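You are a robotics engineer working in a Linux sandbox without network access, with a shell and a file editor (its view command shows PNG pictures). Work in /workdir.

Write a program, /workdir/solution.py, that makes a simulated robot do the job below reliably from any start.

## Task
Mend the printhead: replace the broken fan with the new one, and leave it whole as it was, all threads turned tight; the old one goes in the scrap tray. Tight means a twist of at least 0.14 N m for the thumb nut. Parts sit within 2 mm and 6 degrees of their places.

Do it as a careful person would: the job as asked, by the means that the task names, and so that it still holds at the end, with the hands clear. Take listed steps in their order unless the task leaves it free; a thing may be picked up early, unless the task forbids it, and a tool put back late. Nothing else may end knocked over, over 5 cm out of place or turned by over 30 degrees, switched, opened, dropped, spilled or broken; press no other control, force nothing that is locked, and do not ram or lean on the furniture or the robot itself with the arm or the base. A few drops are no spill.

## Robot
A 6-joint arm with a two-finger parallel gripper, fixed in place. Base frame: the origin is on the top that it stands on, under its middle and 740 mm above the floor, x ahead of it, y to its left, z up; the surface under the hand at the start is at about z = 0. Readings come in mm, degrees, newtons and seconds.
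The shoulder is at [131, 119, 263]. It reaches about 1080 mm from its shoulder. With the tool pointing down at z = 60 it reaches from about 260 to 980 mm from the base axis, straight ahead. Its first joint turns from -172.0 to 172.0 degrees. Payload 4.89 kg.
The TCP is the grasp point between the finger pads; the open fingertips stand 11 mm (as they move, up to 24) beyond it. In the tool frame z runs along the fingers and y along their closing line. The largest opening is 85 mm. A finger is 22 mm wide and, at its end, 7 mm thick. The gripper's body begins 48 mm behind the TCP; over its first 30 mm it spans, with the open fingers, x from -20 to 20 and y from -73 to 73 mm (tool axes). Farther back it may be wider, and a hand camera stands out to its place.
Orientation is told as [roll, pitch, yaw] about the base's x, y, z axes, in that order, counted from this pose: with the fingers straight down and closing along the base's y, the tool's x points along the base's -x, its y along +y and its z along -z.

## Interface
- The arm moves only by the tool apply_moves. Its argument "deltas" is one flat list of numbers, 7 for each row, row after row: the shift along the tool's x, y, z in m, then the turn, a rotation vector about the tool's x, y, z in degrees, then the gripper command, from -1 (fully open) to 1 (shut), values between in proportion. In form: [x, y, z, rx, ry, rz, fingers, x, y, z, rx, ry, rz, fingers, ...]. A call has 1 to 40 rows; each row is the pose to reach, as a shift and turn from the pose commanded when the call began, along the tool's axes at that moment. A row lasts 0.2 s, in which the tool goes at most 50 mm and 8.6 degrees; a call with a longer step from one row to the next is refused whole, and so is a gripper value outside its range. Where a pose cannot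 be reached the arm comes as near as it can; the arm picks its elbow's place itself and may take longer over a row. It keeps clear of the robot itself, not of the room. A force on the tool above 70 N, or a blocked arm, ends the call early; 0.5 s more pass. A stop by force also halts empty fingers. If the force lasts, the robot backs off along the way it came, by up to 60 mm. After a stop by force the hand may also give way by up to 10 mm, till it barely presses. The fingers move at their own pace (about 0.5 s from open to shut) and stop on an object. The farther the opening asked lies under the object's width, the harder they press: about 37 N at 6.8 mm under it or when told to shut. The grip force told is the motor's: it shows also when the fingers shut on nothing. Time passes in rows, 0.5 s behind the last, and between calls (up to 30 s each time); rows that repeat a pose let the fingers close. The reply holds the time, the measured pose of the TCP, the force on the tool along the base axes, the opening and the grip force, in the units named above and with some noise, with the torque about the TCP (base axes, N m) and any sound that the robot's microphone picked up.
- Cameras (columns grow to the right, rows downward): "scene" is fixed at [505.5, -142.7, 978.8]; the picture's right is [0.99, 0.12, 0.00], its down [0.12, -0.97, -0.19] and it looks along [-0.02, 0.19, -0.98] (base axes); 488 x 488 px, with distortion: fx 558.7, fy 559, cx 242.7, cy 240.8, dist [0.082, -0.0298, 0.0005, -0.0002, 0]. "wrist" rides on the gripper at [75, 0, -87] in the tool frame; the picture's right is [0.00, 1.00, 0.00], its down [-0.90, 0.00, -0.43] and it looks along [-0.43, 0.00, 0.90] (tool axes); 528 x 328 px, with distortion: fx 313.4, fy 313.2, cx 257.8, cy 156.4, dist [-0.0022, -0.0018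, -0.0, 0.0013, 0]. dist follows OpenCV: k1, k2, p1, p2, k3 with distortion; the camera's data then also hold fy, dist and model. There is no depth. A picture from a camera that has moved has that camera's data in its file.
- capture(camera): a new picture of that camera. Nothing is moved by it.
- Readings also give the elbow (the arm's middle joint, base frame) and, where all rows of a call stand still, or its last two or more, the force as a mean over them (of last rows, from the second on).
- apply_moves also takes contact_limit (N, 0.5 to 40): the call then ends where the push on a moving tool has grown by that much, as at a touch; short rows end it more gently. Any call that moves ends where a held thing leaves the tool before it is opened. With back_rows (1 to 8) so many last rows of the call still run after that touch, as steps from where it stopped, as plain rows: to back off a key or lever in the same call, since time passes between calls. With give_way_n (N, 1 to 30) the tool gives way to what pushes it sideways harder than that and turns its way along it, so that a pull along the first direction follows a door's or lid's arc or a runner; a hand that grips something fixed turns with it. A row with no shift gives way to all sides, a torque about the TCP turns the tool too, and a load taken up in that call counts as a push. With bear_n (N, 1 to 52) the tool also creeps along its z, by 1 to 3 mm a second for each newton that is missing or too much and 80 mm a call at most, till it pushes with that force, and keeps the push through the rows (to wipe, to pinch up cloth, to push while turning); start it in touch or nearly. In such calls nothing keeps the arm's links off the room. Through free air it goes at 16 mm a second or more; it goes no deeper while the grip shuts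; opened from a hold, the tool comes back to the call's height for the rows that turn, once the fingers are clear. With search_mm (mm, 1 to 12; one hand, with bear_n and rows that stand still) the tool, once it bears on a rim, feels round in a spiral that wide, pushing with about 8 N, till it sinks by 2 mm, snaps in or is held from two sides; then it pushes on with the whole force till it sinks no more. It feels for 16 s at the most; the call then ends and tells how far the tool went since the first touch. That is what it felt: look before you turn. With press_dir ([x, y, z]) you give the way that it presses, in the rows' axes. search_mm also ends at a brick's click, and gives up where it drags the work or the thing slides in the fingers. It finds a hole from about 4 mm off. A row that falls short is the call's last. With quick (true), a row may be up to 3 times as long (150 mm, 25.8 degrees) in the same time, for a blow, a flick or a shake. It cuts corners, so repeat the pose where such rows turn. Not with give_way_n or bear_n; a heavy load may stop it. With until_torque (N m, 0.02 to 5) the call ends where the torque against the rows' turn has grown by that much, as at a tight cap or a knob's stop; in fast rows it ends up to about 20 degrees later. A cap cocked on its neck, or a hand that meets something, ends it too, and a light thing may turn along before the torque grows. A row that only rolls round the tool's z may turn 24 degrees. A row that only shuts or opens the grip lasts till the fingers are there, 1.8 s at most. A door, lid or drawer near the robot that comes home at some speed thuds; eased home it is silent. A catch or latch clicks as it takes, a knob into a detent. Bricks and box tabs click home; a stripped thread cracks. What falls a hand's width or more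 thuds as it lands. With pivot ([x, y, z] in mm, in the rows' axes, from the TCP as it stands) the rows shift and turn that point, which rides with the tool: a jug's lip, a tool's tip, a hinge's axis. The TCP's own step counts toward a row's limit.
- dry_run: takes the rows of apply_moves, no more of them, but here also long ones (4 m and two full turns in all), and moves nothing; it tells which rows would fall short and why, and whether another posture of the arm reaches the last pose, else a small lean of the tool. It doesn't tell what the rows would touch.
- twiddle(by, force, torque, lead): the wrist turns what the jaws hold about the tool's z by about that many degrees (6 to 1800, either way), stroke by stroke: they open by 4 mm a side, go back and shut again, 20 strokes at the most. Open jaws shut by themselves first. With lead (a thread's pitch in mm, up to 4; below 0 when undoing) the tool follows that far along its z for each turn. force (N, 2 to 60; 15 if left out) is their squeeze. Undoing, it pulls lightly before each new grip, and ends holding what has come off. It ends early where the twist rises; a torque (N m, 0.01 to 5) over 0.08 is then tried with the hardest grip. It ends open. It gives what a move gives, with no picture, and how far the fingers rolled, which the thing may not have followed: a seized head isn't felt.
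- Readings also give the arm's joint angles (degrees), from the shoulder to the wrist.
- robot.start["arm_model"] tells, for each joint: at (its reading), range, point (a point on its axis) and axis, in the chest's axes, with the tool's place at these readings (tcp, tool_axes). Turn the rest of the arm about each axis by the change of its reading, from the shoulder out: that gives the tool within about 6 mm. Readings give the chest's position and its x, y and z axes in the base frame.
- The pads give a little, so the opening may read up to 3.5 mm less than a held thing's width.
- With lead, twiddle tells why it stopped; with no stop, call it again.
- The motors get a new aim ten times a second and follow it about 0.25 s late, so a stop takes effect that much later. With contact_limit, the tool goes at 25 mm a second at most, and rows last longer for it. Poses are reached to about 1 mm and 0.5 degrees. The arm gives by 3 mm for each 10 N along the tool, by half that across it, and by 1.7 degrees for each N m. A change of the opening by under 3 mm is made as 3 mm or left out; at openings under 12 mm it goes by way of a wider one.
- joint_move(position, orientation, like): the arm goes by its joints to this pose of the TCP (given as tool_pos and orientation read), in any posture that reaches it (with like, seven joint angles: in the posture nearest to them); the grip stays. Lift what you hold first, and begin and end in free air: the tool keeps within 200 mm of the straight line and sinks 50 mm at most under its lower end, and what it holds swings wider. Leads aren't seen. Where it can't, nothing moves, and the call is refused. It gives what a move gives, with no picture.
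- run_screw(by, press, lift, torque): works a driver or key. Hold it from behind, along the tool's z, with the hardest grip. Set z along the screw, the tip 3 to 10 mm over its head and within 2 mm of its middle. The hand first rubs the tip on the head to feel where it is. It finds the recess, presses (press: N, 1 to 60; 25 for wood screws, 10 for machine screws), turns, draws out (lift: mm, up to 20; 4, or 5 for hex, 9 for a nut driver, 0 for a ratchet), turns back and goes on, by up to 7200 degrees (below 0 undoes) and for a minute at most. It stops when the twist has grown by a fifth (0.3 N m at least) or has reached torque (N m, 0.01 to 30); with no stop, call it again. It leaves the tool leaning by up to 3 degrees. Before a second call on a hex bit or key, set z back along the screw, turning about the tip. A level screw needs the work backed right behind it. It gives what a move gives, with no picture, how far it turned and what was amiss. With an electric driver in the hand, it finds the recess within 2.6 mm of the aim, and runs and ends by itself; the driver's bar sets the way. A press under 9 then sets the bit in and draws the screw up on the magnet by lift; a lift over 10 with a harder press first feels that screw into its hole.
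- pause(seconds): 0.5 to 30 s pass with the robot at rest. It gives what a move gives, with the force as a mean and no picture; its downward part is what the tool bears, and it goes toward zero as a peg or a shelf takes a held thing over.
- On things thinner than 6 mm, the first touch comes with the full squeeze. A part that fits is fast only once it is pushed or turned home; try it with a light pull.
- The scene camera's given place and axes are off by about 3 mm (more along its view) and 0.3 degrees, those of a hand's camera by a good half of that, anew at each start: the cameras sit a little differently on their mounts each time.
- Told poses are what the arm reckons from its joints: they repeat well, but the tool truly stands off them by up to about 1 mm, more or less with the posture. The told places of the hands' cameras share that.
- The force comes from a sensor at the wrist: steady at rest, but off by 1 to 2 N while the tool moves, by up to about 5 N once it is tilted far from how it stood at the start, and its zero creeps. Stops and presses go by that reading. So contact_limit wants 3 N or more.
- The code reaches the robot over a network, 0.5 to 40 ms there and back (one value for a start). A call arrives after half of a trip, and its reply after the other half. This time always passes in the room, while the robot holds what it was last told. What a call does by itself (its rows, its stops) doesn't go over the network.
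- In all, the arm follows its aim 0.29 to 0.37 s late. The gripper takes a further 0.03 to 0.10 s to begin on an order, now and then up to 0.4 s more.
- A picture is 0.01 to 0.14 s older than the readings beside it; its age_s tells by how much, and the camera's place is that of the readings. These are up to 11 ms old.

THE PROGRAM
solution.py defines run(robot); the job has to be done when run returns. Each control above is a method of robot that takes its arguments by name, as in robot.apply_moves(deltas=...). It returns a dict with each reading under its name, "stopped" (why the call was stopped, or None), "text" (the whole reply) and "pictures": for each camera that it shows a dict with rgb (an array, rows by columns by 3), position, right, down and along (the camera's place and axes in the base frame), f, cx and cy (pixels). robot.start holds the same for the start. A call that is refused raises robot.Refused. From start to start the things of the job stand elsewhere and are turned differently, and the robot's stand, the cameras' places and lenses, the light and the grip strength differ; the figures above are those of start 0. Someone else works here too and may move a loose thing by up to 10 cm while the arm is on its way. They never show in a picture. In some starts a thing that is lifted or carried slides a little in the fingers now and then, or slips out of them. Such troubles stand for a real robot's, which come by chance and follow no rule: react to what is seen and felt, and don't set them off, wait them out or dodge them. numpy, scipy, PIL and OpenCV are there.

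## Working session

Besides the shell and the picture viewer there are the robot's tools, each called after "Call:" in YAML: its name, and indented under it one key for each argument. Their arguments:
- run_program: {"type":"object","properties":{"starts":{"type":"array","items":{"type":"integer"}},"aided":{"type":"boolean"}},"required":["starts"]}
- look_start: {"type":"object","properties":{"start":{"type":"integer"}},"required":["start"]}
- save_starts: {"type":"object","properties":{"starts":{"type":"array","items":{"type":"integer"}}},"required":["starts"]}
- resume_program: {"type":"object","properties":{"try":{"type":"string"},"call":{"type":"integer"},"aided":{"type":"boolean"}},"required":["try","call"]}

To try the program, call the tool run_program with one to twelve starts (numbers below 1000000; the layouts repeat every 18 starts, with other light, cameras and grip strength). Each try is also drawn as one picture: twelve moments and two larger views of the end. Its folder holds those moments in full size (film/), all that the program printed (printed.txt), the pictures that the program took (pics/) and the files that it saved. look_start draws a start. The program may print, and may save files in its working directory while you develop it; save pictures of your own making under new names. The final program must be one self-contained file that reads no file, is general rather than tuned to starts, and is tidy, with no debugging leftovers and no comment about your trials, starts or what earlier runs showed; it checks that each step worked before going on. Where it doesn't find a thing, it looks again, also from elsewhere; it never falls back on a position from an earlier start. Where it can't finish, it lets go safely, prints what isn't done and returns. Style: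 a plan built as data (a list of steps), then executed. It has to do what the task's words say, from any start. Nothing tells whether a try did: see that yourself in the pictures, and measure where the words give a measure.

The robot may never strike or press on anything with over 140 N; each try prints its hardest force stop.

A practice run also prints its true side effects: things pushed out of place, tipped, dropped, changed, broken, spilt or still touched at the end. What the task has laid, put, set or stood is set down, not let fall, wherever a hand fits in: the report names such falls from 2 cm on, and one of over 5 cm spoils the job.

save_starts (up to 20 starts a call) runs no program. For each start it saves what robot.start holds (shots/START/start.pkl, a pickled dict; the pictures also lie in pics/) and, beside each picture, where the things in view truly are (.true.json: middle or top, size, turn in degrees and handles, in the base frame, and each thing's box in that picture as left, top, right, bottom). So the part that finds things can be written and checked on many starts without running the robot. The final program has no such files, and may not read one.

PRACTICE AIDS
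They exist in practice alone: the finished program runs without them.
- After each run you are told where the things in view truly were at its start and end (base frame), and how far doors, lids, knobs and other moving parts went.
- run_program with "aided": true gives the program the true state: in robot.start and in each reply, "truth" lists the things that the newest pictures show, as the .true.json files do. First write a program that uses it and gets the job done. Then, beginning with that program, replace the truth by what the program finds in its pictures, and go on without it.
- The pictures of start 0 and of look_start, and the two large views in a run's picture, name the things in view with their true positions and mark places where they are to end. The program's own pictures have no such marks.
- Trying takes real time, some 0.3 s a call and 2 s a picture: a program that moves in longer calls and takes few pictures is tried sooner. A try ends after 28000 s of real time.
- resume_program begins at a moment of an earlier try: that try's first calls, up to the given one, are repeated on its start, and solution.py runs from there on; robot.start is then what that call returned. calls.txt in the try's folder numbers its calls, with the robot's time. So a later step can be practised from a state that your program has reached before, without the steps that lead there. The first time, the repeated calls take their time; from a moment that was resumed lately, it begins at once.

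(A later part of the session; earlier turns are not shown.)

```bash
cd /workdir; sed -n 1,380p dev/job.py
```

```text
from grasp import *
#--
# ---------------------------------------------------------------- the work

PITCH = 0.8
ON_TIP = 4.8
SNUG_TORQUE, FINAL_TORQUES = 0.2, (0.26, 0.23, 0.2)
STANDOFF, LOOK_Z, SURVEY_Z = 36.0, 135.0, 340.0
NEAREST, FARTHEST = 305.0, 885.0


class Missing(Exception):
    """A thorough search found nothing."""


class Job:
    def __init__(self, robot):
        self.arm = Arm(robot)
        self.bench = Bench(robot, self.arm)
        self.held = self.in_hand = self.gripped = None
        self.sag, self.approaches = 0.0, 0
        self.reach = {}
        self.survey, self.mishaps = [], []

    # -- getting about

    @property
    def pace(self):
        return 30 if self.held is None else 10

    def least_heights(self, hands):
        """For each pose, how high the hand must be to clear all on the bench, with what it holds."""
        bench, points = self.bench, hand_points(self.arm.opening)
        if bench.tall is None:
            return np.full(len(hands), SURVEY_Z)
        if self.held is not None:
            corners = kind(self.held).shape.corners
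            box = grid(*map(np.linspace, corners.min(0), corners.max(0), (8, 8, 2)))
            points = np.vstack([points, apply(self.in_hand, box)])
        margin, clearance = (8 + self.sag / 2, 6 + self.sag) if self.held is not None else (16, 12)
        points = apply(hands, points)
        ground = np.maximum(bench.terrain(self.held).at(points, margin), bench.level + kind("tray").height)
        return (ground + clearance - points[..., 2]).max(1) + hands[:, 2, 3]

    def clear_way(self, goal, floor, detour=()):
        """Poses up, along a detour and across to over the goal, as low as the floor and the bench's things allow."""
        arm = self.arm
        lead = [arm.hand, *detour]
        way = np.array([*lead, *arm.way(lifted(goal, arm.at[2] - goal[2, 3]), self.pace, lead[-1])])
        least = ndimage.maximum_filter1d(np.maximum(self.least_heights(way), floor), 3)
        least[:len(lead)] = np.maximum(least[:len(lead)], arm.at[2])
        least[-1] = max(least[-1], goal[2, 3])
        steps = np.arange(len(way))
        way[:, 2, 3] = (least - 25 * np.abs(steps - steps[:, None])).max(1)
        return np.array([*arm.way(way[0], 25), *way])

    def way_to(self, goal, *further):
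        """The plainest way by which the arm gets to a pose and on to further ones, or None.

        A part is carried low, so that a slip does little harm.
        """
        arm, bench = self.arm, self.bench
        floor = max(min(arm.at[2], goal[2, 3]), bench.level + LOOK_Z * (self.held is None))
        choices = [(floor, ()), (floor, arm.swing(goal))]
        if bench.tall is not None:
            home = pose((*bench.head[:2, 3], arm.at[2]), arm.heading(bench.head[:2, 3]) - arm.joints[6])
            choices += [(bench.level, ()), (bench.level, arm.way(home, self.pace))]
        ways = (self.clear_way(goal, *choice) for choice in choices)
        return next((way for way in ways if arm.can_follow(way, goal, *further)), None)

    def travel(self, goal, rest=2):
        """Up, across and down to a pose. Until it is reached, the pose counts as a mishap, to be shunned."""
        arm, bench = self.arm, self.bench
        self.mishaps.append(goal)
        way = self.way_to(goal)
        if way is None:
            raise Setback("no way leads there")
        doubtful = max(self.least_heights(goal[None])[0] - goal[2, 3], 35 * (goal[2, 3] < bench.level + LOOK_Z - 5))
        gently = np.clip(doubtful, 0, way[-1, 2, 3] - goal[2, 3])
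        try:
            arm.follow([*way, *arm.way(lifted(goal, gently), 25, way[-1])], rest)
            if np.linalg.norm(arm.force) > 15:
                raise Bump("the hand leans on something")
        except Bump:
            bench.bumps.append(arm.at)
            arm.rise(30)
            raise
        if gently > 1 and not arm.move(goal, pace=5, rest=rest, guard=6):
            arm.rise(15)
            raise Setback("the hand met something on its way down")
        self.mishaps.pop()

    def over(self, xy, z, wrist):
        """A clear hand pose with this wrist angle over a place, or as near to it as the arm gets."""
        arm, bench = self.arm, self.bench
        outward = np.asarray(xy)[:2] - arm.pillar
        xy = arm.pillar + unit(outward) * np.clip(np.linalg.norm(outward), NEAREST, FARTHEST - 0.2 * z)
        for place in np.linspace(xy, arm.at[:2] if bench.head is None else bench.head[:2, 3], 7):
            hand = pose((*place, bench.level + z), arm.heading(place) - wrist)
            hand = lifted(hand, max(0.0, self.least_heights(hand[None])[0] - hand[2, 3]))
            if self.way_to(hand) is not None:
                break
        return hand

    def within_reach(self, xy):
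        """Whether the upright hand gets down to the bench all round this place."""
        cell = tuple(40 * np.round(xy / 40))
        if cell not in self.reach:
            around = ring(50, self.bench.level + 20, 6, cell)
            self.reach[cell] = self.way_to(*(pose(place, self.arm.heading(place)) for place in around)) is not None
        return self.reach[cell]

    def look_from(self, goal):
        self.travel(goal)
        return self.bench.look()

    def look_round(self, xy, z, wrists=(-135, -45, 45, 135)):
        self.arm.open_to(FULL_OPENING)
        return (self.look_from(self.over(xy, z, wrist)) for wrist in sorted(wrists, reverse=self.arm.joints[6] > 0))

    def scan(self, xy, z, wrists=(-120, 0, 120)):
        """Looks at a place from several sides, and adds what they show to the map."""
        looks = []
        for look in self.look_round(xy, z, wrists):
            self.bench.extend_map([look])
            looks.append(look)
        return looks

    def best_hand(self, costs, *columns):
        """The index of the cheapest hand pose that the arm reaches; further columns hold poses that follow it."""
        arm = self.arm
        for hands in columns:
            wrists = np.abs([arm.wrist(hand) for hand in hands])
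            leaning = np.abs((hands[:, :2, 2] * unit(hands[:, :2, 3] - arm.pillar)).sum(1))
            stretch = np.linalg.norm(apply(hands, [WRIST_MIDDLE])[:, 0, :2] - arm.pillar, axis=1) - FARTHEST - 20
            costs = costs + leaning + stretch.clip(0) / 2 + wrists / 250 + 1000 * (wrists > WRIST_RANGE)
        for tries in range(20):
            best, stops = int(np.argmin(costs)), []
            for hands in columns[:len(columns) if tries < 12 else 1]:
                back = hands[best] @ pose((0, 0, 40))
                stops += [back, hands[best], back, lifted(back, max(10, self.bench.level + LOOK_Z - back[2, 3]))]
            if self.way_to(*stops) is not None:
                return best
            alike = np.all([hands[:, :3, 2] @ hands[best, :3, 2] > 0.97 for hands in columns], axis=0)
            distances = np.linalg.norm(hands[:, :3, 3] - hands[best, :3, 3], axis=1)
            costs = costs + alike * 5 / (1 + (distances / 60) ** 2) + 1000 * (np.arange(len(costs)) == best)
        raise Setback("the arm does not reach there")

    # -- the survey

    def find_head(self):
        arm, bench = self.arm, self.bench
        arm.open_to(FULL_OPENING)
        sweep = [arm.pillar + pose(yaw=bearing)[:2, 0] * distance
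                 for bearing in (0, 35, 70, 105, 70, 35, 0, -35, -70, -105) for distance in (330, 620)]
        for lookout in [None, arm.at] + sweep:
            guesses = [] if lookout is None else guess_heads(self.look_from(self.over(lookout, SURVEY_Z, 0)))
            if any(self.confirm_head(guess) for guess in (guesses + guess_heads(bench.look("scene")))[:3]):
                return bench.extend_map(self.survey)
        raise Missing("the printhead is nowhere to be seen")

    def confirm_head(self, guess):
        """Looks from four sides, high up; the head must show at one place from several of them."""
        self.survey, heads = [], []
        for look in self.look_round(guess[:2, 3], SURVEY_Z):
            self.survey.append(look)
            heads += [head for head in guess_heads(look) if apart(head, guess) < 40][:1]
            if len(self.survey) == 2 and not heads:
                return False
        middle = np.median([head[:3, 3] for head in heads], axis=0)
        heads = [head for head in heads if apart(head, pose(middle)) < 11]
        if len(heads) < 2:
            return False
        yaw = yaw_of(heads[0]) + np.mean([wrap(yaw_of(head) - yaw_of(heads[0]), 180) for head in heads])
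        self.bench.head = max((pose(middle, yaw + turn) for turn in (0, 180)),
                              key=lambda head: sum(spout_share(look, head) for look in self.survey))
        self.bench.where = {name: self.bench.seat(name) for name in ("guard", "duct", "old fan")}
        self.bench.where.update({name: self.bench.seat(name, stud) for name, stud in NUTS.items()})
        return True

    def feel_bench(self):
        """Touches the bench with the fingertips to learn its height."""
        arm, bench = self.arm, self.bench
        arm.open_to(30)
        hand = self.free_spot(25, 30, pose((0, 0, finger_reach(30))))
        self.travel(lifted(hand, 14), rest=0)
        if arm.rise(-26, pace=1.2, guard=4) or arm.at[2] > hand[2, 3] + 6:
            self.mishaps.append(hand)
            raise Setback("no bare bench under the hand")
        bench.head[2, 3] = arm.at[2] - finger_reach(arm.opening)
        arm.rise(10)

    def measure_head(self):
        bench = self.bench
        mount, head, share = calibrate(list(self.look_round(bench.head[:2, 3], LOOK_Z)), bench.head)
        note("calibrate", as_vector(mount), as_vector(head), share)
        if share < 0.55:
            raise Setback("the printhead's edges do not fit the pictures")
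        bench.mount, bench.head = mount, pose(head[:3, 3], yaw_of(head))
        bench.where = {name: bench.seat(name, NUTS.get(name, (0, 0))) for name in bench.where}

    def find(self, name):
        """Finds a thing that stands somewhere near the head."""
        bench = self.bench
        bench.lose(name)
        self.locate(name, self.survey)

    def note_fixtures(self):
        """What is still wide and unexplained on the map is no part of the job, and stays an obstacle."""
        self.bench.fixtures = self.bench.wide

    # -- finding and taking

    def locate(self, name, looks=()):
        """The pose of a thing; if it is lost, by a search that widens from its last known place."""
        bench = self.bench
        if name not in bench.lost:
            return bench.where[name]
        last, tried = bench.where[name][:2, 3], []

        def search():
            yield looks
            yield self.scan(last, 230)
            yield self.scan(last, SURVEY_Z, (-135, -45, 45, 135))
            for around in ring(200, count=6, middle=bench.head[:2, 3]):
                yield self.scan(around, SURVEY_Z) + [bench.look("scene")]

        for views in search():
            points = bench.sightings(views, name)
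            for _ in range(3):
                points = [point for point in points if all(np.linalg.norm(point - other) > 25 for other in tried)]
                if points:
                    tried.append(points[0])
                    high = name == "tray" or apart(pose(points[0]), bench.head) > 280
                    if bench.identify(self.scan(points[0], LOOK_Z + 65 * high), name, points[0]):
                        bench.extend_map([])
                        return bench.where[name]
        raise Missing(f"the {name} is nowhere to be seen")

    def shunning(self, hands):
        """For each hand pose, a cost for the mishaps that have been met with there."""
        costs = np.zeros(len(hands))
        for mishap in self.mishaps:
            local = inv(mishap) @ hands
            costs += 4 * ((np.linalg.norm(local[:, :3, 3] * (1, 1, 0.2), axis=1) < 14)
                          & (np.abs(local[:, 1, 1]) > 0.9) & (local[:, 2, 2] > 0.97))
        return costs

    def useful_grasps(self, name, m, level):
        """Like grasps_at; a square grasp also costs what it would cost to mount the part with it."""
        options, hands, costs = grasps_at(name, m, level)
        if kind(name).shape is not NUT:
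            seat = self.bench.seat(name)
            costs += [self.mounting(name, inv(grasp.hand), seat)[0] if grasp.square else 0 for grasp in options]
        return options, hands, costs

    def choose_grasp(self, name, m):
        """The grasp that is clearest of other things and leaves the least to do."""
        bench = self.bench
        options, hands, costs = self.useful_grasps(name, m, bench.level)
        terrain, openings = bench.terrain(name), np.array([grasp.opening for grasp in options])
        for opening, width in {(grasp.opening, grasp.width) for grasp in options}:
            some = openings == opening
            costs[some] += crowding(terrain, hands[some], opening) * (1 + (opening - width - PLAY) / 80)
        eyes = apply(hands, [self.arm.eye + (0, 0, STANDOFF)])[:, 0]
        costs += 3 * np.maximum(0, bench.hidden_share(name, m, eyes) - 0.3) + self.shunning(hands)
        best = self.best_hand(costs, hands)
        note("grasp", name, as_vector(options[best].hand), options[best].width, options[best].cost, float(costs[best]))
        return options[best]

    def is_wedged(self, name, m, grasp):
        """Whether it is time for a push: often where the fingers have no room, seldom where they just miss."""
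        cramped = crowding(self.bench.ground(name), m @ grasp.hand, grasp.opening) > 12
        due = self.approaches % 2 == 1 if cramped else self.approaches % 4 == 0
        return due and kind(name).shape.foot(m) < self.bench.level + 20

    def dislodge(self, name, m):
        """Pushes a part out into the open with the shut fingers; False if there is no room for that."""
        arm, bench = self.arm, self.bench
        others = bench.terrain(name)
        starts, ends, costs = pushes(apply(m, kind(name).shape.edges.points), others, bench.level)
        costs += crowding(bench.terrain(), starts, 0) + self.shunning(starts)
        costs += np.max([crowding(others, starts + share * (ends - starts), 0) for share in (0.25, 0.5, 0.75, 1)], 0)
        reach = np.linalg.norm(ends[:, :2, 3] - arm.pillar, axis=1)
        costs += np.abs(reach - reach.clip(NEAREST + 40, FARTHEST - 40)) / 10
        best = self.best_hand(costs, ends, starts)
        note("push", name, as_vector(starts[best]), as_vector(ends[best]), float(costs[best]))
        if costs[best] > 12:
            return False
        arm.open_to(0)
        self.travel(starts[best])
        self.mishaps.append(starts[best])
        bench.lose(name, ends[best] @ inv(starts[best]) @ m)
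        arm.move(ends[best], pace=4, guard=8)
        arm.move(pose(6 * unit(starts[best, :3, 3] - arm.at)) @ arm.hand, pace=4)
        arm.rise(60, pace=10, guard=10)
        return True

    def pick_up(self, name):
        """Takes a part and lifts it clear; True if it is held squarely from above."""
        arm, bench = self.arm, self.bench
        m = self.locate(name)
        if self.approaches and apart(m, bench.where["tray"]) < 130:
            bench.lose("tray")
        self.locate("tray")
        on_studs = apart(m, bench.head) < 45 and m[2, 3] > bench.level + 45
        self.approaches += 1
        for _ in range(3):
            grasp = self.choose_grasp(name, m)
            if self.is_wedged(name, m, grasp) and self.dislodge(name, m):
                raise Setback(f"the {name} had to be pushed clear")
            arm.open_to(grasp.opening)
            planned = m @ grasp.hand
            self.travel(planned @ pose((0, 0, max(STANDOFF, on_studs * (bench.level + 122 - planned[2, 3])))))
            m = bench.confirm(name)
            m = pose(m[:3, 3], yaw_of(m)) if tilt_of(m) < 2 else m
            hand = m @ grasp.hand
            if apart(hand, planned) < 3:
                break
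        self.close_on(name, hand, grasp)
        foot = kind(name).shape.foot(m) - bench.level
        if not arm.rise(max(8, on_studs * (STUD_TOP + 4 - foot)), pace=4, guard=14):
            arm.rise(hand[2, 3] - arm.at[2], pace=4, guard=6)
            self.mishaps.append(hand)
            self.let_go()
            raise Setback(f"the {name} does not come free")
        return grasp.square

    def close_on(self, name, hand, grasp):
        """Comes down on a part, grips it and sees how it sits in the fingers."""
        arm, before = self.arm, self.arm.hand
        arrived = arm.move(hand, pace=4, guard=7)
        if arrived:
            arm.settle(hand, within=0.6)
        if not (arrived and arm.grip(grasp.width)):
            self.mishaps.append(hand)
            self.bench.lose(name)
            arm.open_to(grasp.opening)
            arm.move(before, pace=10)
            raise Setback(f"the fingers did not get hold of the {name}")
        self.hold(name, inv(grasp.hand))

    def hold(self, name, in_hand):
        """Notes what has just been gripped; its height is known, its place across is seen."""
        self.held, self.in_hand, self.gripped = name, in_hand, in_hand
        self.approaches = 0
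        self.bench.clearness.pop(name, None)
        seen = self.see_held((1.5, 1.5, 0.3))
        self.gripped = self.in_hand
        return seen

    def see_held(self, give=(0.4, 0.4, 2.5)):
        """Learns from a new picture how far the part has slid in the fingers; True if the picture showed it.

        A part that does not show may sag by most of its width.
        """
        expected = self.gripped if kind(self.held).shape is NUT else self.in_hand
        m = self.bench.fit_held(self.held, self.arm.hand @ expected, give)
        if m is not None:
            self.in_hand = inv(self.arm.hand) @ m
        self.sag = 0.7 * kind(self.held).width * (m is None)
        return m is not None

    def fetch(self, name):
        """Takes a part squarely from above, turning it upright on the bench first if need be."""
        for _ in range(5):
            if self.pick_up(name):
                return
            self.lay_aside()
        raise Setback(f"the {name} does not get upright")

    # -- setting down

    def free_spot(self, radius, opening, *stances):
        """The first stance, turned and shifted to bare bench nearby where all the stances have room."""
        arm, bench = self.arm, self.bench
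        terrain = bench.terrain(self.held)
        places = grid(span(320, 10), span(320, 10)) + bench.head[:2, 3]
        bare = bench.bare.at(places) - radius
        room = np.minimum(bare + 25, terrain.distances(terrain.values < bench.level + 1).at(places) - radius)
```

```bash
cd /workdir; sed -n 380,730p dev/job.py
```

```text
        room = np.minimum(bare + 25, terrain.distances(terrain.values < bench.level + 1).at(places) - radius)
        reach = np.linalg.norm(places - arm.pillar, axis=1)
        leaning = max(map(tilt_of, stances)) > 20
        costs = np.linalg.norm(places - arm.at[:2], axis=1) / 60 + 5 * np.maximum(0, 1 - room / (65 if leaning else 28))
        costs += 50 * ((bare < 6) | (room < 8) | (reach < NEAREST) | (reach > FARTHEST - 15))
        costs += np.maximum(0, np.linalg.norm(places - bench.head[:2, 3], axis=1) + radius - 200) / 20
        for mishap in self.mishaps:
            costs += 10 * (np.linalg.norm(places - mishap[:2, 3], axis=1) < 50)
        ranked = np.argsort(costs)[:1200:5 if leaning else 1]
        nearest = list(itertools.islice((k for k in ranked if self.within_reach(places[k])), 70))
        if not nearest:
            self.reach.clear()
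            raise Setback("no free place is within reach")
        turns = span(165, 15)[1::2]
        frames = np.array([pose((*places[k], bench.level), yaw_of(arm.hand) + turn) for k in nearest for turn in turns])
        columns = [frames @ stance for stance in stances]
        costs = np.add.outer(costs[nearest], np.abs(turns) / 150).ravel()
        costs += sum(crowding(terrain, hands, opening) for hands in columns)
        best = self.best_hand(costs, *columns)
        note("spot", columns[0][best][:3, 3], float(costs[best]))
        return columns[0][best]

    def stance(self):
        """The hand's pose over the origin with the held part standing there, as nearly upright as may be."""
        ways = ways_to_lay(self.held, self.in_hand, self.arm.load)
        lowest = min(kind(self.held).shape.foot(self.in_hand), -finger_reach(self.arm.load))
        return ways[0][1] if ways else pose((0, 0, -lowest))

    def lower_onto(self, hand):
        """Lowers the held part till it touches; True if that is at about the height of this pose."""
        touched = not self.arm.move(lifted(hand, -12 - self.sag), pace=1.6, guard=4)
        return touched and self.arm.at[2] - hand[2, 3] < 7 + self.sag

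    def let_go(self, play=PLAY):
        """Opens the fingers, draws them back and sees that the part stays where it was put."""
        arm, name = self.arm, self.held
        self.bench.remember(name, arm.hand @ self.in_hand)
        self.held = None
        arm.open_to(arm.load + play)
        arm.move(arm.hand @ pose((0, 0, 40)), pace=10, rest=2)
        return self.bench.confirm(name)

    def lay_aside(self):
        """Sets the held part down on bare bench, where it can well be taken up again."""
        for _ in range(4):
            stance = self.stance()
            part = stance @ self.in_hand
            radius = np.linalg.norm(apply(part, kind(self.held).shape.corners)[:, :2], axis=1).max()
            _, hands, costs = self.useful_grasps(self.held, righted(self.held, part), 0)
            next_grasp = hands[np.argmin(costs - 0.3 * hands[:, :3, 1] @ stance[:3, 1])]
            hand = self.free_spot(radius, self.arm.load + PLAY, stance, next_grasp)
            self.travel(lifted(hand, 10 + self.sag))
            self.see_held()
            hand = hand @ inv(stance) @ self.stance()
            if angle_between(hand, self.arm.hand) > 2:
                self.arm.move(lifted(hand, 10 + self.sag), pace=4, guard=6)
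            if self.lower_onto(hand):
                break
            self.mishaps.append(hand)
        self.let_go()

    # -- taking apart

    def nut_height_from_above(self, stud, wrist):
        self.arm.open_to(38)
        return self.bench.nut_height(self.look_from(lifted(self.at_nut(stud, 0, wrist), 26)), stud)

    def at_nut(self, stud, height, wrist):
        """The hand pose for turning a nut that stands this far over its seat."""
        middle = self.bench.seat("nut", stud)[:3, 3]
        return pose(middle + (0, 0, height + finger_reach(22) - 3.5), self.arm.heading(middle) - wrist)

    def go_to_nut(self, name, height, wrist):
        hand = self.at_nut(NUTS[name], height, wrist)
        self.bench.remember(name, lifted(self.bench.seat(name, NUTS[name]), height))
        if not self.arm.move(hand, pace=4, guard=8):
            raise Setback(f"the fingers met something on the way to {name}")
        self.arm.settle(hand, within=0.6)
        self.arm.open_to(29)

    def unscrew(self, name):
        arm, bench, stud = self.arm, self.bench, NUTS[name]
        height = self.nut_height_from_above(stud, 75)
        for _ in range(8):
            if height is None:
                return bench.lose(name)
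            self.go_to_nut(name, height, 75)
            if arm.twiddle(-1800, PITCH, 0.5):
                self.hold(name, pose((0, 0, 3.5 - finger_reach(22))))
                if arm.rise(10, pace=3, guard=8):
                    return self.lay_aside()
                self.held = None
                arm.open_to(34)
            height = bench.nut_height(bench.look(), stud)
        raise Setback(f"{name} does not come off")

    def take_off(self, name):
        """Sees to it that a part lies upright on the bench, away from the head."""
        bench = self.bench
        for _ in range(6):
            m = self.locate(name)
            if apart(m, bench.head) > 80 and tilt_of(m) < 3 and m[2, 3] < bench.level + kind(name).height / 2 + 2.5:
                return
            self.pick_up(name)
            self.lay_aside()
        raise Setback(f"the {name} does not get to lie on the bench")

    def in_tray(self, m):
        local = inv(self.locate("tray")) @ m
        return bool((np.abs(local[:2, 3]) < 35).all() and local[2, 3] < -1)

    def scrap(self, name):
        arm, bench = self.arm, self.bench
        if self.in_tray(self.locate(name)):
            return
        self.fetch(name)
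        tray, stance = bench.where["tray"], self.stance()
        floor = pose((*tray[:2, 3], bench.level + TRAY_FLOOR), yaw_of(tray))
        hands = np.array([floor @ pose(yaw=turn) @ stance for turn in range(0, 360, 90)])
        turning = np.array([abs(arm.wrist(hand) - arm.joints[6]) for hand in hands])
        hand = hands[self.best_hand(crowding(bench.terrain(name), hands, 58) + turning / 100, hands)]
        self.travel(lifted(hand, 34))
        self.see_held()
        moved = bench.confirm("tray", [apply(arm.hand @ self.in_hand, FAN.corners)]) @ inv(tray)
        hand = pose((*apply(moved, hand[:3, 3])[:2], hand[2, 3]), yaw_of(hand))
        arm.move(lifted(hand, 34), pace=5)
        hand = lifted(hand, floor[2, 3] - FAN.foot(hand @ self.in_hand))
        arm.rise(min(0.0, hand[2, 3] + 8 - arm.at[2]), pace=4, guard=5)
        if not self.lower_onto(hand):
            bench.lose("tray")
            raise Setback("something is in the way in the tray")
        if not self.in_tray(self.let_go(play=8)):
            raise Setback(f"the {name} is not in the tray")

    # -- putting together

    def mounting(self, name, in_hand, goal):
        """The cost of the handiest hand pose that puts a held part at the goal, and that pose."""
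        options = []
        for turn in range(0, 360, kind(name).period):
            hand = goal @ pose(yaw=turn) @ inv(in_hand)
            wrist = self.arm.wrist(hand)
            if kind(name).shape is NUT:
                cost = abs(wrist + 60)
            else:
                crosswise = abs(wrap(yaw_of(hand) - yaw_of(goal), 180)) > 45
                turned_round = name == "guard" and turn > 0
                cost = abs(wrist) / 150 + 20 * (abs(wrist) > WRIST_RANGE - 5) + crosswise + 1.5 * turned_round
            options.append((cost, hand))
        return min(options, key=lambda option: option[0])

    def line_up(self, name, seat, gap):
        """Brings the held part over its seat, its foot this far over the studs' tips."""
        arm, own = self.arm, kind(name)
        over = lifted(seat, STUD_TOP + gap + own.height / 2 - own.seat)
        if apart(arm.hand, over) > 15:
            self.travel(lifted(self.mounting(name, self.in_hand, over)[1], 4))
            self.see_held()
        most_tilt, most_slide, within = (6, 2.2, 0.7) if own.shape is NUT else (11, 12, 0.5)
        for _ in range(4):
            if tilt_of(self.in_hand) > most_tilt or abs(self.in_hand[0, 3]) > most_slide:
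                raise Setback(f"the {name} has slid in the fingers")
            hand = self.mounting(name, self.in_hand, over)[1]
            arm.move(hand, pace=10, rest=1)
            arm.settle(hand, within=0.35)
            if not self.see_held():
                raise Setback(f"the {name} sits badly in the fingers")
            error = inv(over) @ arm.hand @ self.in_hand
            if np.linalg.norm(error[:2, 3]) < within and tilt_of(error) < 1.2:
                return

    def is_seated(self, name, m):
        error = inv(self.bench.seat(name)) @ m
        return (np.linalg.norm(error[:2, 3]) < 1.8 and abs(error[2, 3]) < 1.5 and tilt_of(error) < 3
                and abs(wrap(yaw_of(error), kind(name).period)) < 3)

    def mount(self, name):
        if self.is_seated(name, self.locate(name)):
            return
        self.fetch(name)
        seat = self.bench.seat(name)
        for _ in range(4):
            self.line_up(name, seat, 3)
            if self.thread_on(name, seat):
                if not self.is_seated(name, self.let_go()):
                    raise Setback(f"the {name} is not on its seat")
                return
        raise Setback(f"the {name} does not go onto the studs")

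    def thread_on(self, name, seat):
        """Lowers the lined-up plate down the studs; True if it gets to its seat."""
        arm, start = self.arm, self.arm.hand

        def left():
            return (arm.hand @ self.in_hand)[2, 3] - seat[2, 3]

        for _ in range(5):
            arm.rise(-left() - 3, pace=2, guard=7)
            self.see_held()
            note("threading", left(), as_vector(inv(seat) @ arm.hand @ self.in_hand), arm.force)
            if left() < 2.5:
                return True
            if start[2, 3] - arm.at[2] < 5.5:
                break
            arm.move(self.mounting(name, self.in_hand, lifted(seat, left() + 0.5))[1], pace=2, guard=10)
        arm.rise(start[2, 3] - arm.at[2], pace=3, guard=20)
        return False

    def start_nut(self, name):
        """Fetches a nut and sets it on the tip of its stud."""
        arm, seat = self.arm, self.bench.seat(name, NUTS[name])
        self.fetch(name)
        on_tip = lifted(seat, ON_TIP)
        for _ in range(5):
            self.line_up(name, seat, 3)
            if arm.rise(-11, pace=0.8, guard=4):
                break
            nut = arm.hand @ self.in_hand
            seen = self.hold(name, inv(arm.hand) @ lifted(nut, on_tip[2, 3] - nut[2, 3]))
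            note("nut on tip", nut[2, 3] - seat[2, 3], apart(arm.hand @ self.in_hand, seat), arm.force)
            if seen and apart(arm.hand @ self.in_hand, seat) < 1.3:
                self.held = None
                return self.bench.remember(name, on_tip)
            arm.rise(6)
        arm.rise(12)
        raise Setback(f"{name} does not find its stud")

    def turn_down(self, degrees, torque):
        """Turns the nut between the fingers clockwise; True if the twist rose to this torque."""
        self.arm.twiddle(degrees, PITCH, torque)
        reached = "rose to the torque" in self.arm.stopped
        self.arm.open_to(33)
        return reached

    def screw_on(self, name):
        bench, stud = self.bench, NUTS[name]
        height, was_snug = None, False
        if apart(self.locate(name), bench.seat(name, stud)) < 3:
            height = self.nut_height_from_above(stud, -75)
        if height is None:
            self.start_nut(name)
        for _ in range(8):
            if height is not None:
                self.go_to_nut(name, height, -75)
            snug = self.turn_down(1800, SNUG_TORQUE)
            height = bench.nut_height(bench.look(), stud)
            if height is None:
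                bench.lose(name)
                raise Setback(f"{name} has left its stud")
            bench.remember(name, lifted(bench.seat(name, stud), height))
            if snug and height < 1.2:
                return
            if snug and was_snug:
                self.unscrew(name)
                raise Setback(f"{name} has jammed above its seat")
            was_snug = snug
        raise Setback(f"{name} does not get down onto the guard")

    def tighten(self, name):
        """Gives a snug nut the greatest of the final torques that the pads bear without slipping."""
        height = self.nut_height_from_above(NUTS[name], -75)
        if height is None or height > 1.2:
            self.screw_on(name)
        for torque in FINAL_TORQUES:
            self.go_to_nut(name, 0, -75)
            if self.turn_down(100, torque):
                return
        raise Setback(f"{name} does not get tight")

    def inspect(self):
        bench = self.bench
        look, = self.look_round(bench.head[:2, 3], LOOK_Z, (0,))
        heights = [bench.nut_height(look, stud) for stud in STUDS]
        if any(height is None or height > 1.2 for height in heights):
            raise Setback("a nut is not down on the guard")

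    # -- after a setback, and at the end

    def empty_hand(self):
        """Sets down what is held, or notes where it was lost."""
        if self.held is not None and self.arm.load is None:
            self.bench.lose(self.held, self.arm.hand @ self.in_hand)
            self.held = None
        if self.held is not None:
            self.see_held()
            self.lay_aside()

    def withdraw(self):
        """Takes the hand clear; a part for which no place was found is set down right here."""
        arm = self.arm
        if arm.load is not None:
            arm.rise(self.bench.level + 15 - arm.at[2], pace=3, guard=5)
            arm.open_to(arm.load + PLAY)
        arm.rise(max(0.0, self.bench.level + 250 - arm.at[2]))


PLAN = [
    ("find the printhead", Job.find_head, ()),
    ("feel the bench's height", Job.feel_bench, ()),
    ("measure the printhead", Job.measure_head, ()),
    ("find the scrap tray", Job.find, ("tray",)),
    ("find the new fan", Job.find, ("new fan",)),
    ("note what else stands on the bench", Job.note_fixtures, ()),
    ("undo the first nut", Job.unscrew, ("nut 1",)),
    ("lay the first nut aside", Job.take_off, ("nut 1",)),
    ("undo the second nut", Job.unscrew, ("nut 2",)),
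    ("lay the second nut aside", Job.take_off, ("nut 2",)),
    ("take the guard off", Job.take_off, ("guard",)),
    ("take the duct off", Job.take_off, ("duct",)),
    ("put the broken fan in the scrap tray", Job.scrap, ("old fan",)),
    ("fit the new fan", Job.mount, ("new fan",)),
    ("fit the duct", Job.mount, ("duct",)),
    ("fit the guard", Job.mount, ("guard",)),
    ("screw the first nut on", Job.screw_on, ("nut 1",)),
    ("screw the second nut on", Job.screw_on, ("nut 2",)),
    ("tighten the first nut", Job.tighten, ("nut 1",)),
    ("tighten the second nut", Job.tighten, ("nut 2",)),
    ("inspect the printhead", Job.inspect, ()),
]
PATIENCE = 20


def attempt(job, title, step, arguments):
    """Tries a step, from an empty hand, until it works or patience runs out."""
    patience = PATIENCE
    while patience > 0:
        try:
            job.empty_hand()
            step(job, *arguments)
            return True
        except Exception as trouble:
            print(f"{title}: {trouble}")
            patience -= 1 if isinstance(trouble, Setback) else 5
    return False


def run(robot):
    job = Job(robot)
    for number, (title, step, arguments) in enumerate(PLAN):
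        if not attempt(job, title, step, arguments):
            print("Not done: " + "; ".join(entry[0] for entry in PLAN[number:]))
            break
        print(f"done: {title}")
    attempt(job, "empty the hand", Job.empty_hand, ())
    try:
        job.withdraw()
    except (Setback, robot.Refused) as trouble:
        print(f"Not done: withdraw the hand ({trouble})")
```

```bash
cd /workdir; cat dev/arm.py dev/wrap.py
```

```text
from find import *
#--
# ---------------------------------------------------------------- the arm
# The hand's frame sits at the TCP with z up the fingers and y along their closing line;
# the wrist camera is on its -x side.

TO_TOOL = np.array([-1.0, 1.0, -1.0])
FULL_OPENING = 85.0
WRIST_RANGE = 155.0
WRIST_MIDDLE = (0, 0, 242.0)


class Setback(Exception):
    """A step went wrong in a way that a fresh look and a new attempt may mend."""


class Bump(Setback):
    """The hand ran into something."""


def finger_reach(opening):
    """How far the fingertips stand beyond the TCP."""
    return float(np.interp(opening, (0, 22, 30, 50, 60, 72, 85), (24, 24.3, 23.8, 21.4, 19.2, 15.9, 11.1)))


def finger_lumps(opening):
    """The corners of both fingers with their links."""
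    tip, half = -finger_reach(opening), opening / 2
    slices = ((12, (0, 9), tip - 1), (12, (0, 17), tip + 12), (14, (0, 24), tip + 30), (20, (0, 36), 48))
    return [np.array([(sx * x, side * (half + y), z) for x, ys, z in slices for y in ys for sx in (1, -1)])
            for side in (1, -1)]


def hand_points(opening):
    """Points all over the fingers, the gripper's body, the camera and the wrist."""
    tip, half = -finger_reach(opening), opening / 2
    finger = (((0, 7.5), 0), ((0, 10), 7), ((0, 14), 14), ((0, 9, 18), 22), ((0, 10, 21), 30), ((0, 12, 26), 39))
    slices = [(span(11, 5.5), half + np.array(ys), [tip + z]) for ys, z in finger]
    slices += [(span(18, 12), half + np.array((0, 11, 22, 32)), [tip + 48]),
               (span(20, 10), np.linspace(0, 73, 7), (50, 70)),
               (span(42, 14), (0, 20, 42), (82, 120, 170)),
               (np.linspace(-100, -55, 4), (0, 12, 24), (68, 105))]
    points = np.vstack([grid(*axes) for axes in slices])
    return np.vstack([points, points * (1, -1, 1), ring(60, 215), ring(140, 235)])


def lean(hands):
    """Degrees by which hands lean away from the camera's side, and along their closing line."""
    up = hands[..., 2, :3]
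    return np.degrees(np.arctan2(-up[..., 0], up[..., 2])), np.degrees(np.arcsin(np.clip(up[..., 1], -1, 1)))


def upright_enough(hands):
    pitch, roll = lean(hands)
    return (pitch > -43) & (pitch < 56) & (np.abs(roll) < 47)


class Arm:
    """Moves, always reckoned from the measured pose."""

    def __init__(self, robot):
        self.robot = robot
        self.fingers = -1.0
        self.load = None
        self._read(robot.start)
        self.eye = apply(inv(self.hand), robot.start["pictures"]["wrist"]["position"])
        self.pillar = np.add(robot.start["arm_model"]["point"][0], robot.start["chest position"])[:2]
        x, y = self.hand[:2, 3] - self.pillar
        self.side_offset = math.hypot(x, y) * math.sin(math.atan2(y, x) - math.radians(self.joints[0]))
        self.wrist_zero = wrap(self.joints[6] - self.joints[0] + yaw_of(self.hand))

    def _read(self, reply):
        roll, pitch, yaw = reply["orientation"]
        self.hand = pose(reply["tool_pos"], yaw, pitch, roll)
        self.opening = reply["grip_width"]
        self.force = np.array(reply["ft_force"], float)
        self.joints = reply["joint angles"]
        self.stopped = reply["stopped"] or ""
        if self.load is not None and (self.opening < self.load - 6 or "left the tool" in self.stopped):
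            self.load = None
            raise Setback("the part slipped out of the fingers")

    @property
    def at(self):
        return self.hand[:3, 3].copy()

    def heading(self, xyz):
        """The hand's yaw at this place with the wrist in the middle of its range."""
        x, y = np.asarray(xyz)[:2] - self.pillar
        swing = math.asin(min(1.0, max(-1.0, self.side_offset / max(1.0, math.hypot(x, y)))))
        return math.degrees(math.atan2(y, x) - swing) + self.wrist_zero

    def wrist(self, goal):
        return wrap(self.heading(goal[:3, 3]) - yaw_of(goal))

    def way(self, goal, pace, start=None):
        """Poses on the straight way to a goal, one for each row; the wrist turns within its range."""
        start = self.hand if start is None else start
        wrist = self.joints[6] + wrap(self.wrist(start) - self.joints[6]) if start is self.hand else self.wrist(start)
        turn = self.heading(goal[:3, 3]) - self.wrist(goal) - self.heading(start[:3, 3]) + wrist
        turn += wrap(yaw_of(goal) - yaw_of(start) - turn)
        tip = as_vector(inv(pose(yaw=turn) @ start) @ goal)[3:]
        shift = goal[:3, 3] - start[:3, 3]
        count = max(1, math.ceil(max(np.linalg.norm(shift) / pace, (abs(turn) + np.linalg.norm(tip)) / 8)))
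        shares = np.arange(1, count + 1) / count
        poses = np.array([pose(yaw=share * turn) @ start @ nudge(np.r_[0, 0, 0, share * tip]) for share in shares])
        poses[:, :3, 3] = start[:3, 3] + np.outer(shares, shift)
        return poses

    def _rows(self, poses):
        """The rows for some poses; their turns count on past half a turn."""
        rows, turn = [], np.zeros(3)
        for m in poses:
            shift, short = np.split(as_vector(inv(self.hand) @ m), 2)
            turn = min(short, short - 360 * unit(short), key=lambda option: np.linalg.norm(option - turn))
            rows += [*(shift * TO_TOOL / 1000), *(turn * TO_TOOL), self.fingers]
        return [float(number) for number in rows]

    def swing(self, goal):
        """Poses that swing the hand about the robot's pillar till it bears as the goal does."""
        angle, axis = wrap(self.heading(goal[:3, 3]) - self.heading(self.at)), pose((*self.pillar, 0))
        angles = np.linspace(0, angle, math.ceil(abs(angle) / 2) + 1)[1:]
        return [axis @ pose(yaw=part) @ inv(axis) @ self.hand for part in angles]

    def can_follow(self, way, *further):
        """Whether the arm gets along a way and on to some further poses."""
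        stages = [*way[::len(way) // 25 + 1], way[-1], *further]
        return "would fall short" not in self.robot.dry_run(deltas=self._rows(stages))

    def follow(self, poses, rest=0, guard=None):
        """Runs through poses. With a guard (N) it stops at a touch and returns False."""
        poses = list(poses) + [poses[-1]] * rest
        limits = {"contact_limit": guard} if guard else {}
        while poses:
            turned = np.cumsum([angle_between(a, b) for a, b in zip([self.hand] + poses, poses[:40])])
            count = int((turned < 170).sum())
            batch, poses = poses[:count], poses[count:]
            reply = self.robot.apply_moves(deltas=self._rows(batch), **limits)
            self._read(reply)
            if self.stopped and guard:
                return False
            if self.stopped:
                raise Bump("the hand met something on its way")
            miss = as_vector(inv(self.hand) @ batch[-1])
            if "out of reach" in reply["text"] and (np.linalg.norm(miss[:3]) > 6 or np.linalg.norm(miss[3:]) > 4):
                raise Setback("the arm fell short of a pose")
        return True

    def move(self, goal, pace=35.0, rest=0, guard=None):
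        return self.follow(self.way(goal, pace), rest, guard)

    def settle(self, goal, within=0.45):
        """Takes out what is left of the error at a pose nearby."""
        for _ in range(4):
            x, y, z = (inv(self.hand) @ goal)[:3, 3]
            if math.hypot(x, y) < within and abs(z) < 2 * within and angle_between(self.hand, goal) < 1.5 * within:
                break
            self.move(goal, pace=10, rest=1)

    def rise(self, dz, pace=35.0, rest=0, guard=None):
        return self.move(lifted(self.hand, dz), pace, rest, guard)

    def open_to(self, opening):
        self.load = None
        self.fingers = 1 - 2 * opening / FULL_OPENING
        if abs(self.opening - opening) > 1.5:
            self.follow([self.hand], rest=1)

    def grip(self, width):
        """Shuts the fingers; True if they hold something of this width."""
        self.fingers = 1.0
        self.follow([self.hand], rest=2)
        self.load = width if -3.5 < self.opening - width < 2.2 else None
        return self.load is not None

    def twiddle(self, degrees, lead, torque):
        """Turns a nut for a while; True if it ends holding the nut."""
        self.load = None
        reply = self.robot.twiddle(by=degrees, lead=math.copysign(lead, degrees), force=15, torque=torque)
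        self._read(reply)
        holding = reply["finger_force"] > 5 and self.opening > 12
        self.load = self.opening if holding else None
        self.fingers = 1.0 if holding else 1 - 2 * max(self.opening, 32) / FULL_OPENING
        return holding


# ======== practice only
import pickle as _pk, time as _time, traceback as _tb
np.set_printoptions(precision=2, suppress=True, linewidth=200)
_LOG = open("trace.txt", "w"); _REC = []; _STATE = {}; _STOP = False; _DROP = 0; _JOB = []; _RNG = []; _SEEN = []
_N = {"nut": "thumb nut", "guard": "fan guard", "duct": "fan duct", "old fan": "broken fan", "new fan": "new fan", "tray": "scrap tray"}
def _fmt(a):
    if isinstance(a, tuple) and len(a) == 2 and (a[0] is None or getattr(a[0], "shape", 0) == (4, 4)):
        return "None" if a[0] is None else f"{a[0][:3,3]} yaw {yaw_of(a[0]):.1f} tilt {tilt_of(a[0]):.1f} merit {a[1]:.2f}"
    return f"{a:.2f}" if isinstance(a, float) else str(a)
def note(*a):
    extra = ""
    if len(a) > 1 and _REC and "truth" in _REC[-1][2]:
        nm = _N.get("nut" if a[1].startswith("nut") else a[1]) if isinstance(a[1], str) else ("thumb nut" if a[0] == "nut on stud" else None)
        extra = " TRUE " + str([(x["centre"], x["yaw"], x["tilt"]) for x in _REC[-1][2]["truth"] if x["name"] == nm and "centre" in x]) if nm else ""
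    _LOG.write("   # " + " ".join(_fmt(x) for x in a) + extra + "\n"); _LOG.flush()
_print = print
def print(*a):
    (_print(a[0][:110]) if (not a[0].startswith("done") or "inspect" in a[0]) and _SEEN.count(a[0]) < (1 if _STRESS or _DROP else 2) and not (_DROP and "slipped" in a[0]) else None); _SEEN.append(a[0]); _LOG.write("== " + " ".join(map(str, a)) + "\n"); _LOG.flush()
class _Spy:
    def __init__(s, r): s.r = r; s.start = r.start; s.Refused = r.Refused; s.pics = 0
    def __getattr__(s, name):
        def call(**kw):
            job = _JOB[0] if _JOB else None
            if (_DROP and name == "apply_moves" and job and job.held and job.arm.load and len(kw["deltas"]) >= 35 and kw["deltas"][6] == 1
                    and np.abs(np.reshape(kw["deltas"], (-1, 7))[-1, :3]).max() > 0.03 and _RNG[0].random() < _DROP):
                rows = np.reshape(kw["deltas"], (-1, 7)); k = _RNG[0].integers(1, len(rows) - 1); rows = rows[:k + 3].copy()
                rows[k:, 6] = 1 - 2 * min(85, job.arm.load + 8) / 85; rows[k + 1:, :6] = rows[k + 1, :6]
                r = s.r.apply_moves(deltas=[float(x) for x in rows.ravel()]); _REC.append(("inject", {}, {}))
                _LOG.write(f"{len(_REC)} INJECT drop of {job.held} at {r['tool_pos']}\n"); None
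                r = dict(r, stopped="a held thing left the tool")
                _REC.pop()
            else:
                r = getattr(s.r, name)(**kw)
            k = {a: (len(b) // 7 if a == "deltas" else b) for a, b in kw.items()}
            _REC.append((name, kw, {a: b for a, b in r.items() if a != "pictures"}))
            if name == "capture":
                s.pics += 1; _LOG.write(f"{len(_REC)} capture {kw['camera']} pic {s.pics}\n")
            elif name == "dry_run":
                if "would" in r["text"]: _LOG.write(f"{len(_REC)} dry {r['text'][:140]}\n")
            elif "tool_pos" in r:
                ex = {a: b for a, b in r.items() if a in ("fingers rolled", "strokes") or "sound" in a or "heard" in a}
                _LOG.write(f"{len(_REC)} {name[:5]} {list(k.values())} t{r['t']} {r['tool_pos']} {r['orientation']} F{r['ft_force']} Tz{r['wrist_torque'][2]} w{r['grip_width']} f{r['finger_force']} j7 {r['joint angles'][6]} {ex or ''} {(r['stopped'] or '')[:75]}\n")
            return r
        return call
_STRESS = 0
def _toss(job, name):
    b, arm, rng = job.bench, job.arm, _RNG[0]
    job.fetch(name)
    if rng.random() < 0.25: at = apply(b.where["tray"], ring(rng.uniform(40, 70))[rng.integers(24)])
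    else: at = apply(b.head, ring(rng.uniform(30, 50) if "nut" in name else rng.uniform(42, 72))[rng.integers(24)])
    job.travel(job.over(at, 40, rng.uniform(-100, 100)))
    b.lose(name, arm.hand @ job.in_hand); job.held = None; arm.open_to(arm.load + 14); _LOG.write(f"TOSSED {name}\n")
_run = run; _attempt = attempt
def attempt(job, title, step, arguments):
    b = job.bench; _JOB[:] = [job]
    _STATE[title] = dict(call=len(_REC), mount=b.mount, head=b.head, where=dict(b.where), lost=set(b.lost), clearness=dict(b.clearness))
    if title == "undo the first nut":
        t = b.terrain(); im = np.dstack([np.clip(b.bare.values * 4, 0, 160), np.clip(b.bare.values * 4, 0, 160), np.where(t.values > b.level + 1, np.clip(t.values + 60, 0, 255), 0)]).astype(np.uint8)
        cv2.imwrite("map.png", im[::-1, ::-1])
        if _STOP: raise SystemExit
    if _STRESS and title == "put the broken fan in the scrap tray":
        for k in range(_STRESS):
            name = _RNG[0].choice(["duct", "duct", "duct", "guard", "guard", "new fan", "new fan", "nut 1", "nut 2"])
            if not (_attempt(job, f"stress {k} drop {name}", _toss, (str(name),)) and _attempt(job, f"stress {k} {name}", Job.take_off, (str(name),))):
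                _print("STRESS FAILED", k, name); raise SystemExit
    def logged(job, *a):
        try: return step(job, *a)
        except (Setback, Missing): raise
        except Exception: _LOG.write(_tb.format_exc()); _print("EXCEPTION"); raise
    return _attempt(job, title, logged, arguments)
def run(robot):
    t = _time.time(); _RNG.append(np.random.default_rng(int(robot.start["pictures"]["wrist"]["rgb"].sum())))
    try: _run(_Spy(robot))
    except SystemExit: pass
    except Exception: _LOG.write(_tb.format_exc()); raise
    finally:
        _LOG.write(f"wall {_time.time() - t:.0f}\n"); _LOG.flush(); _pk.dump((_REC, _STATE), open("rec.pkl", "wb"))
```

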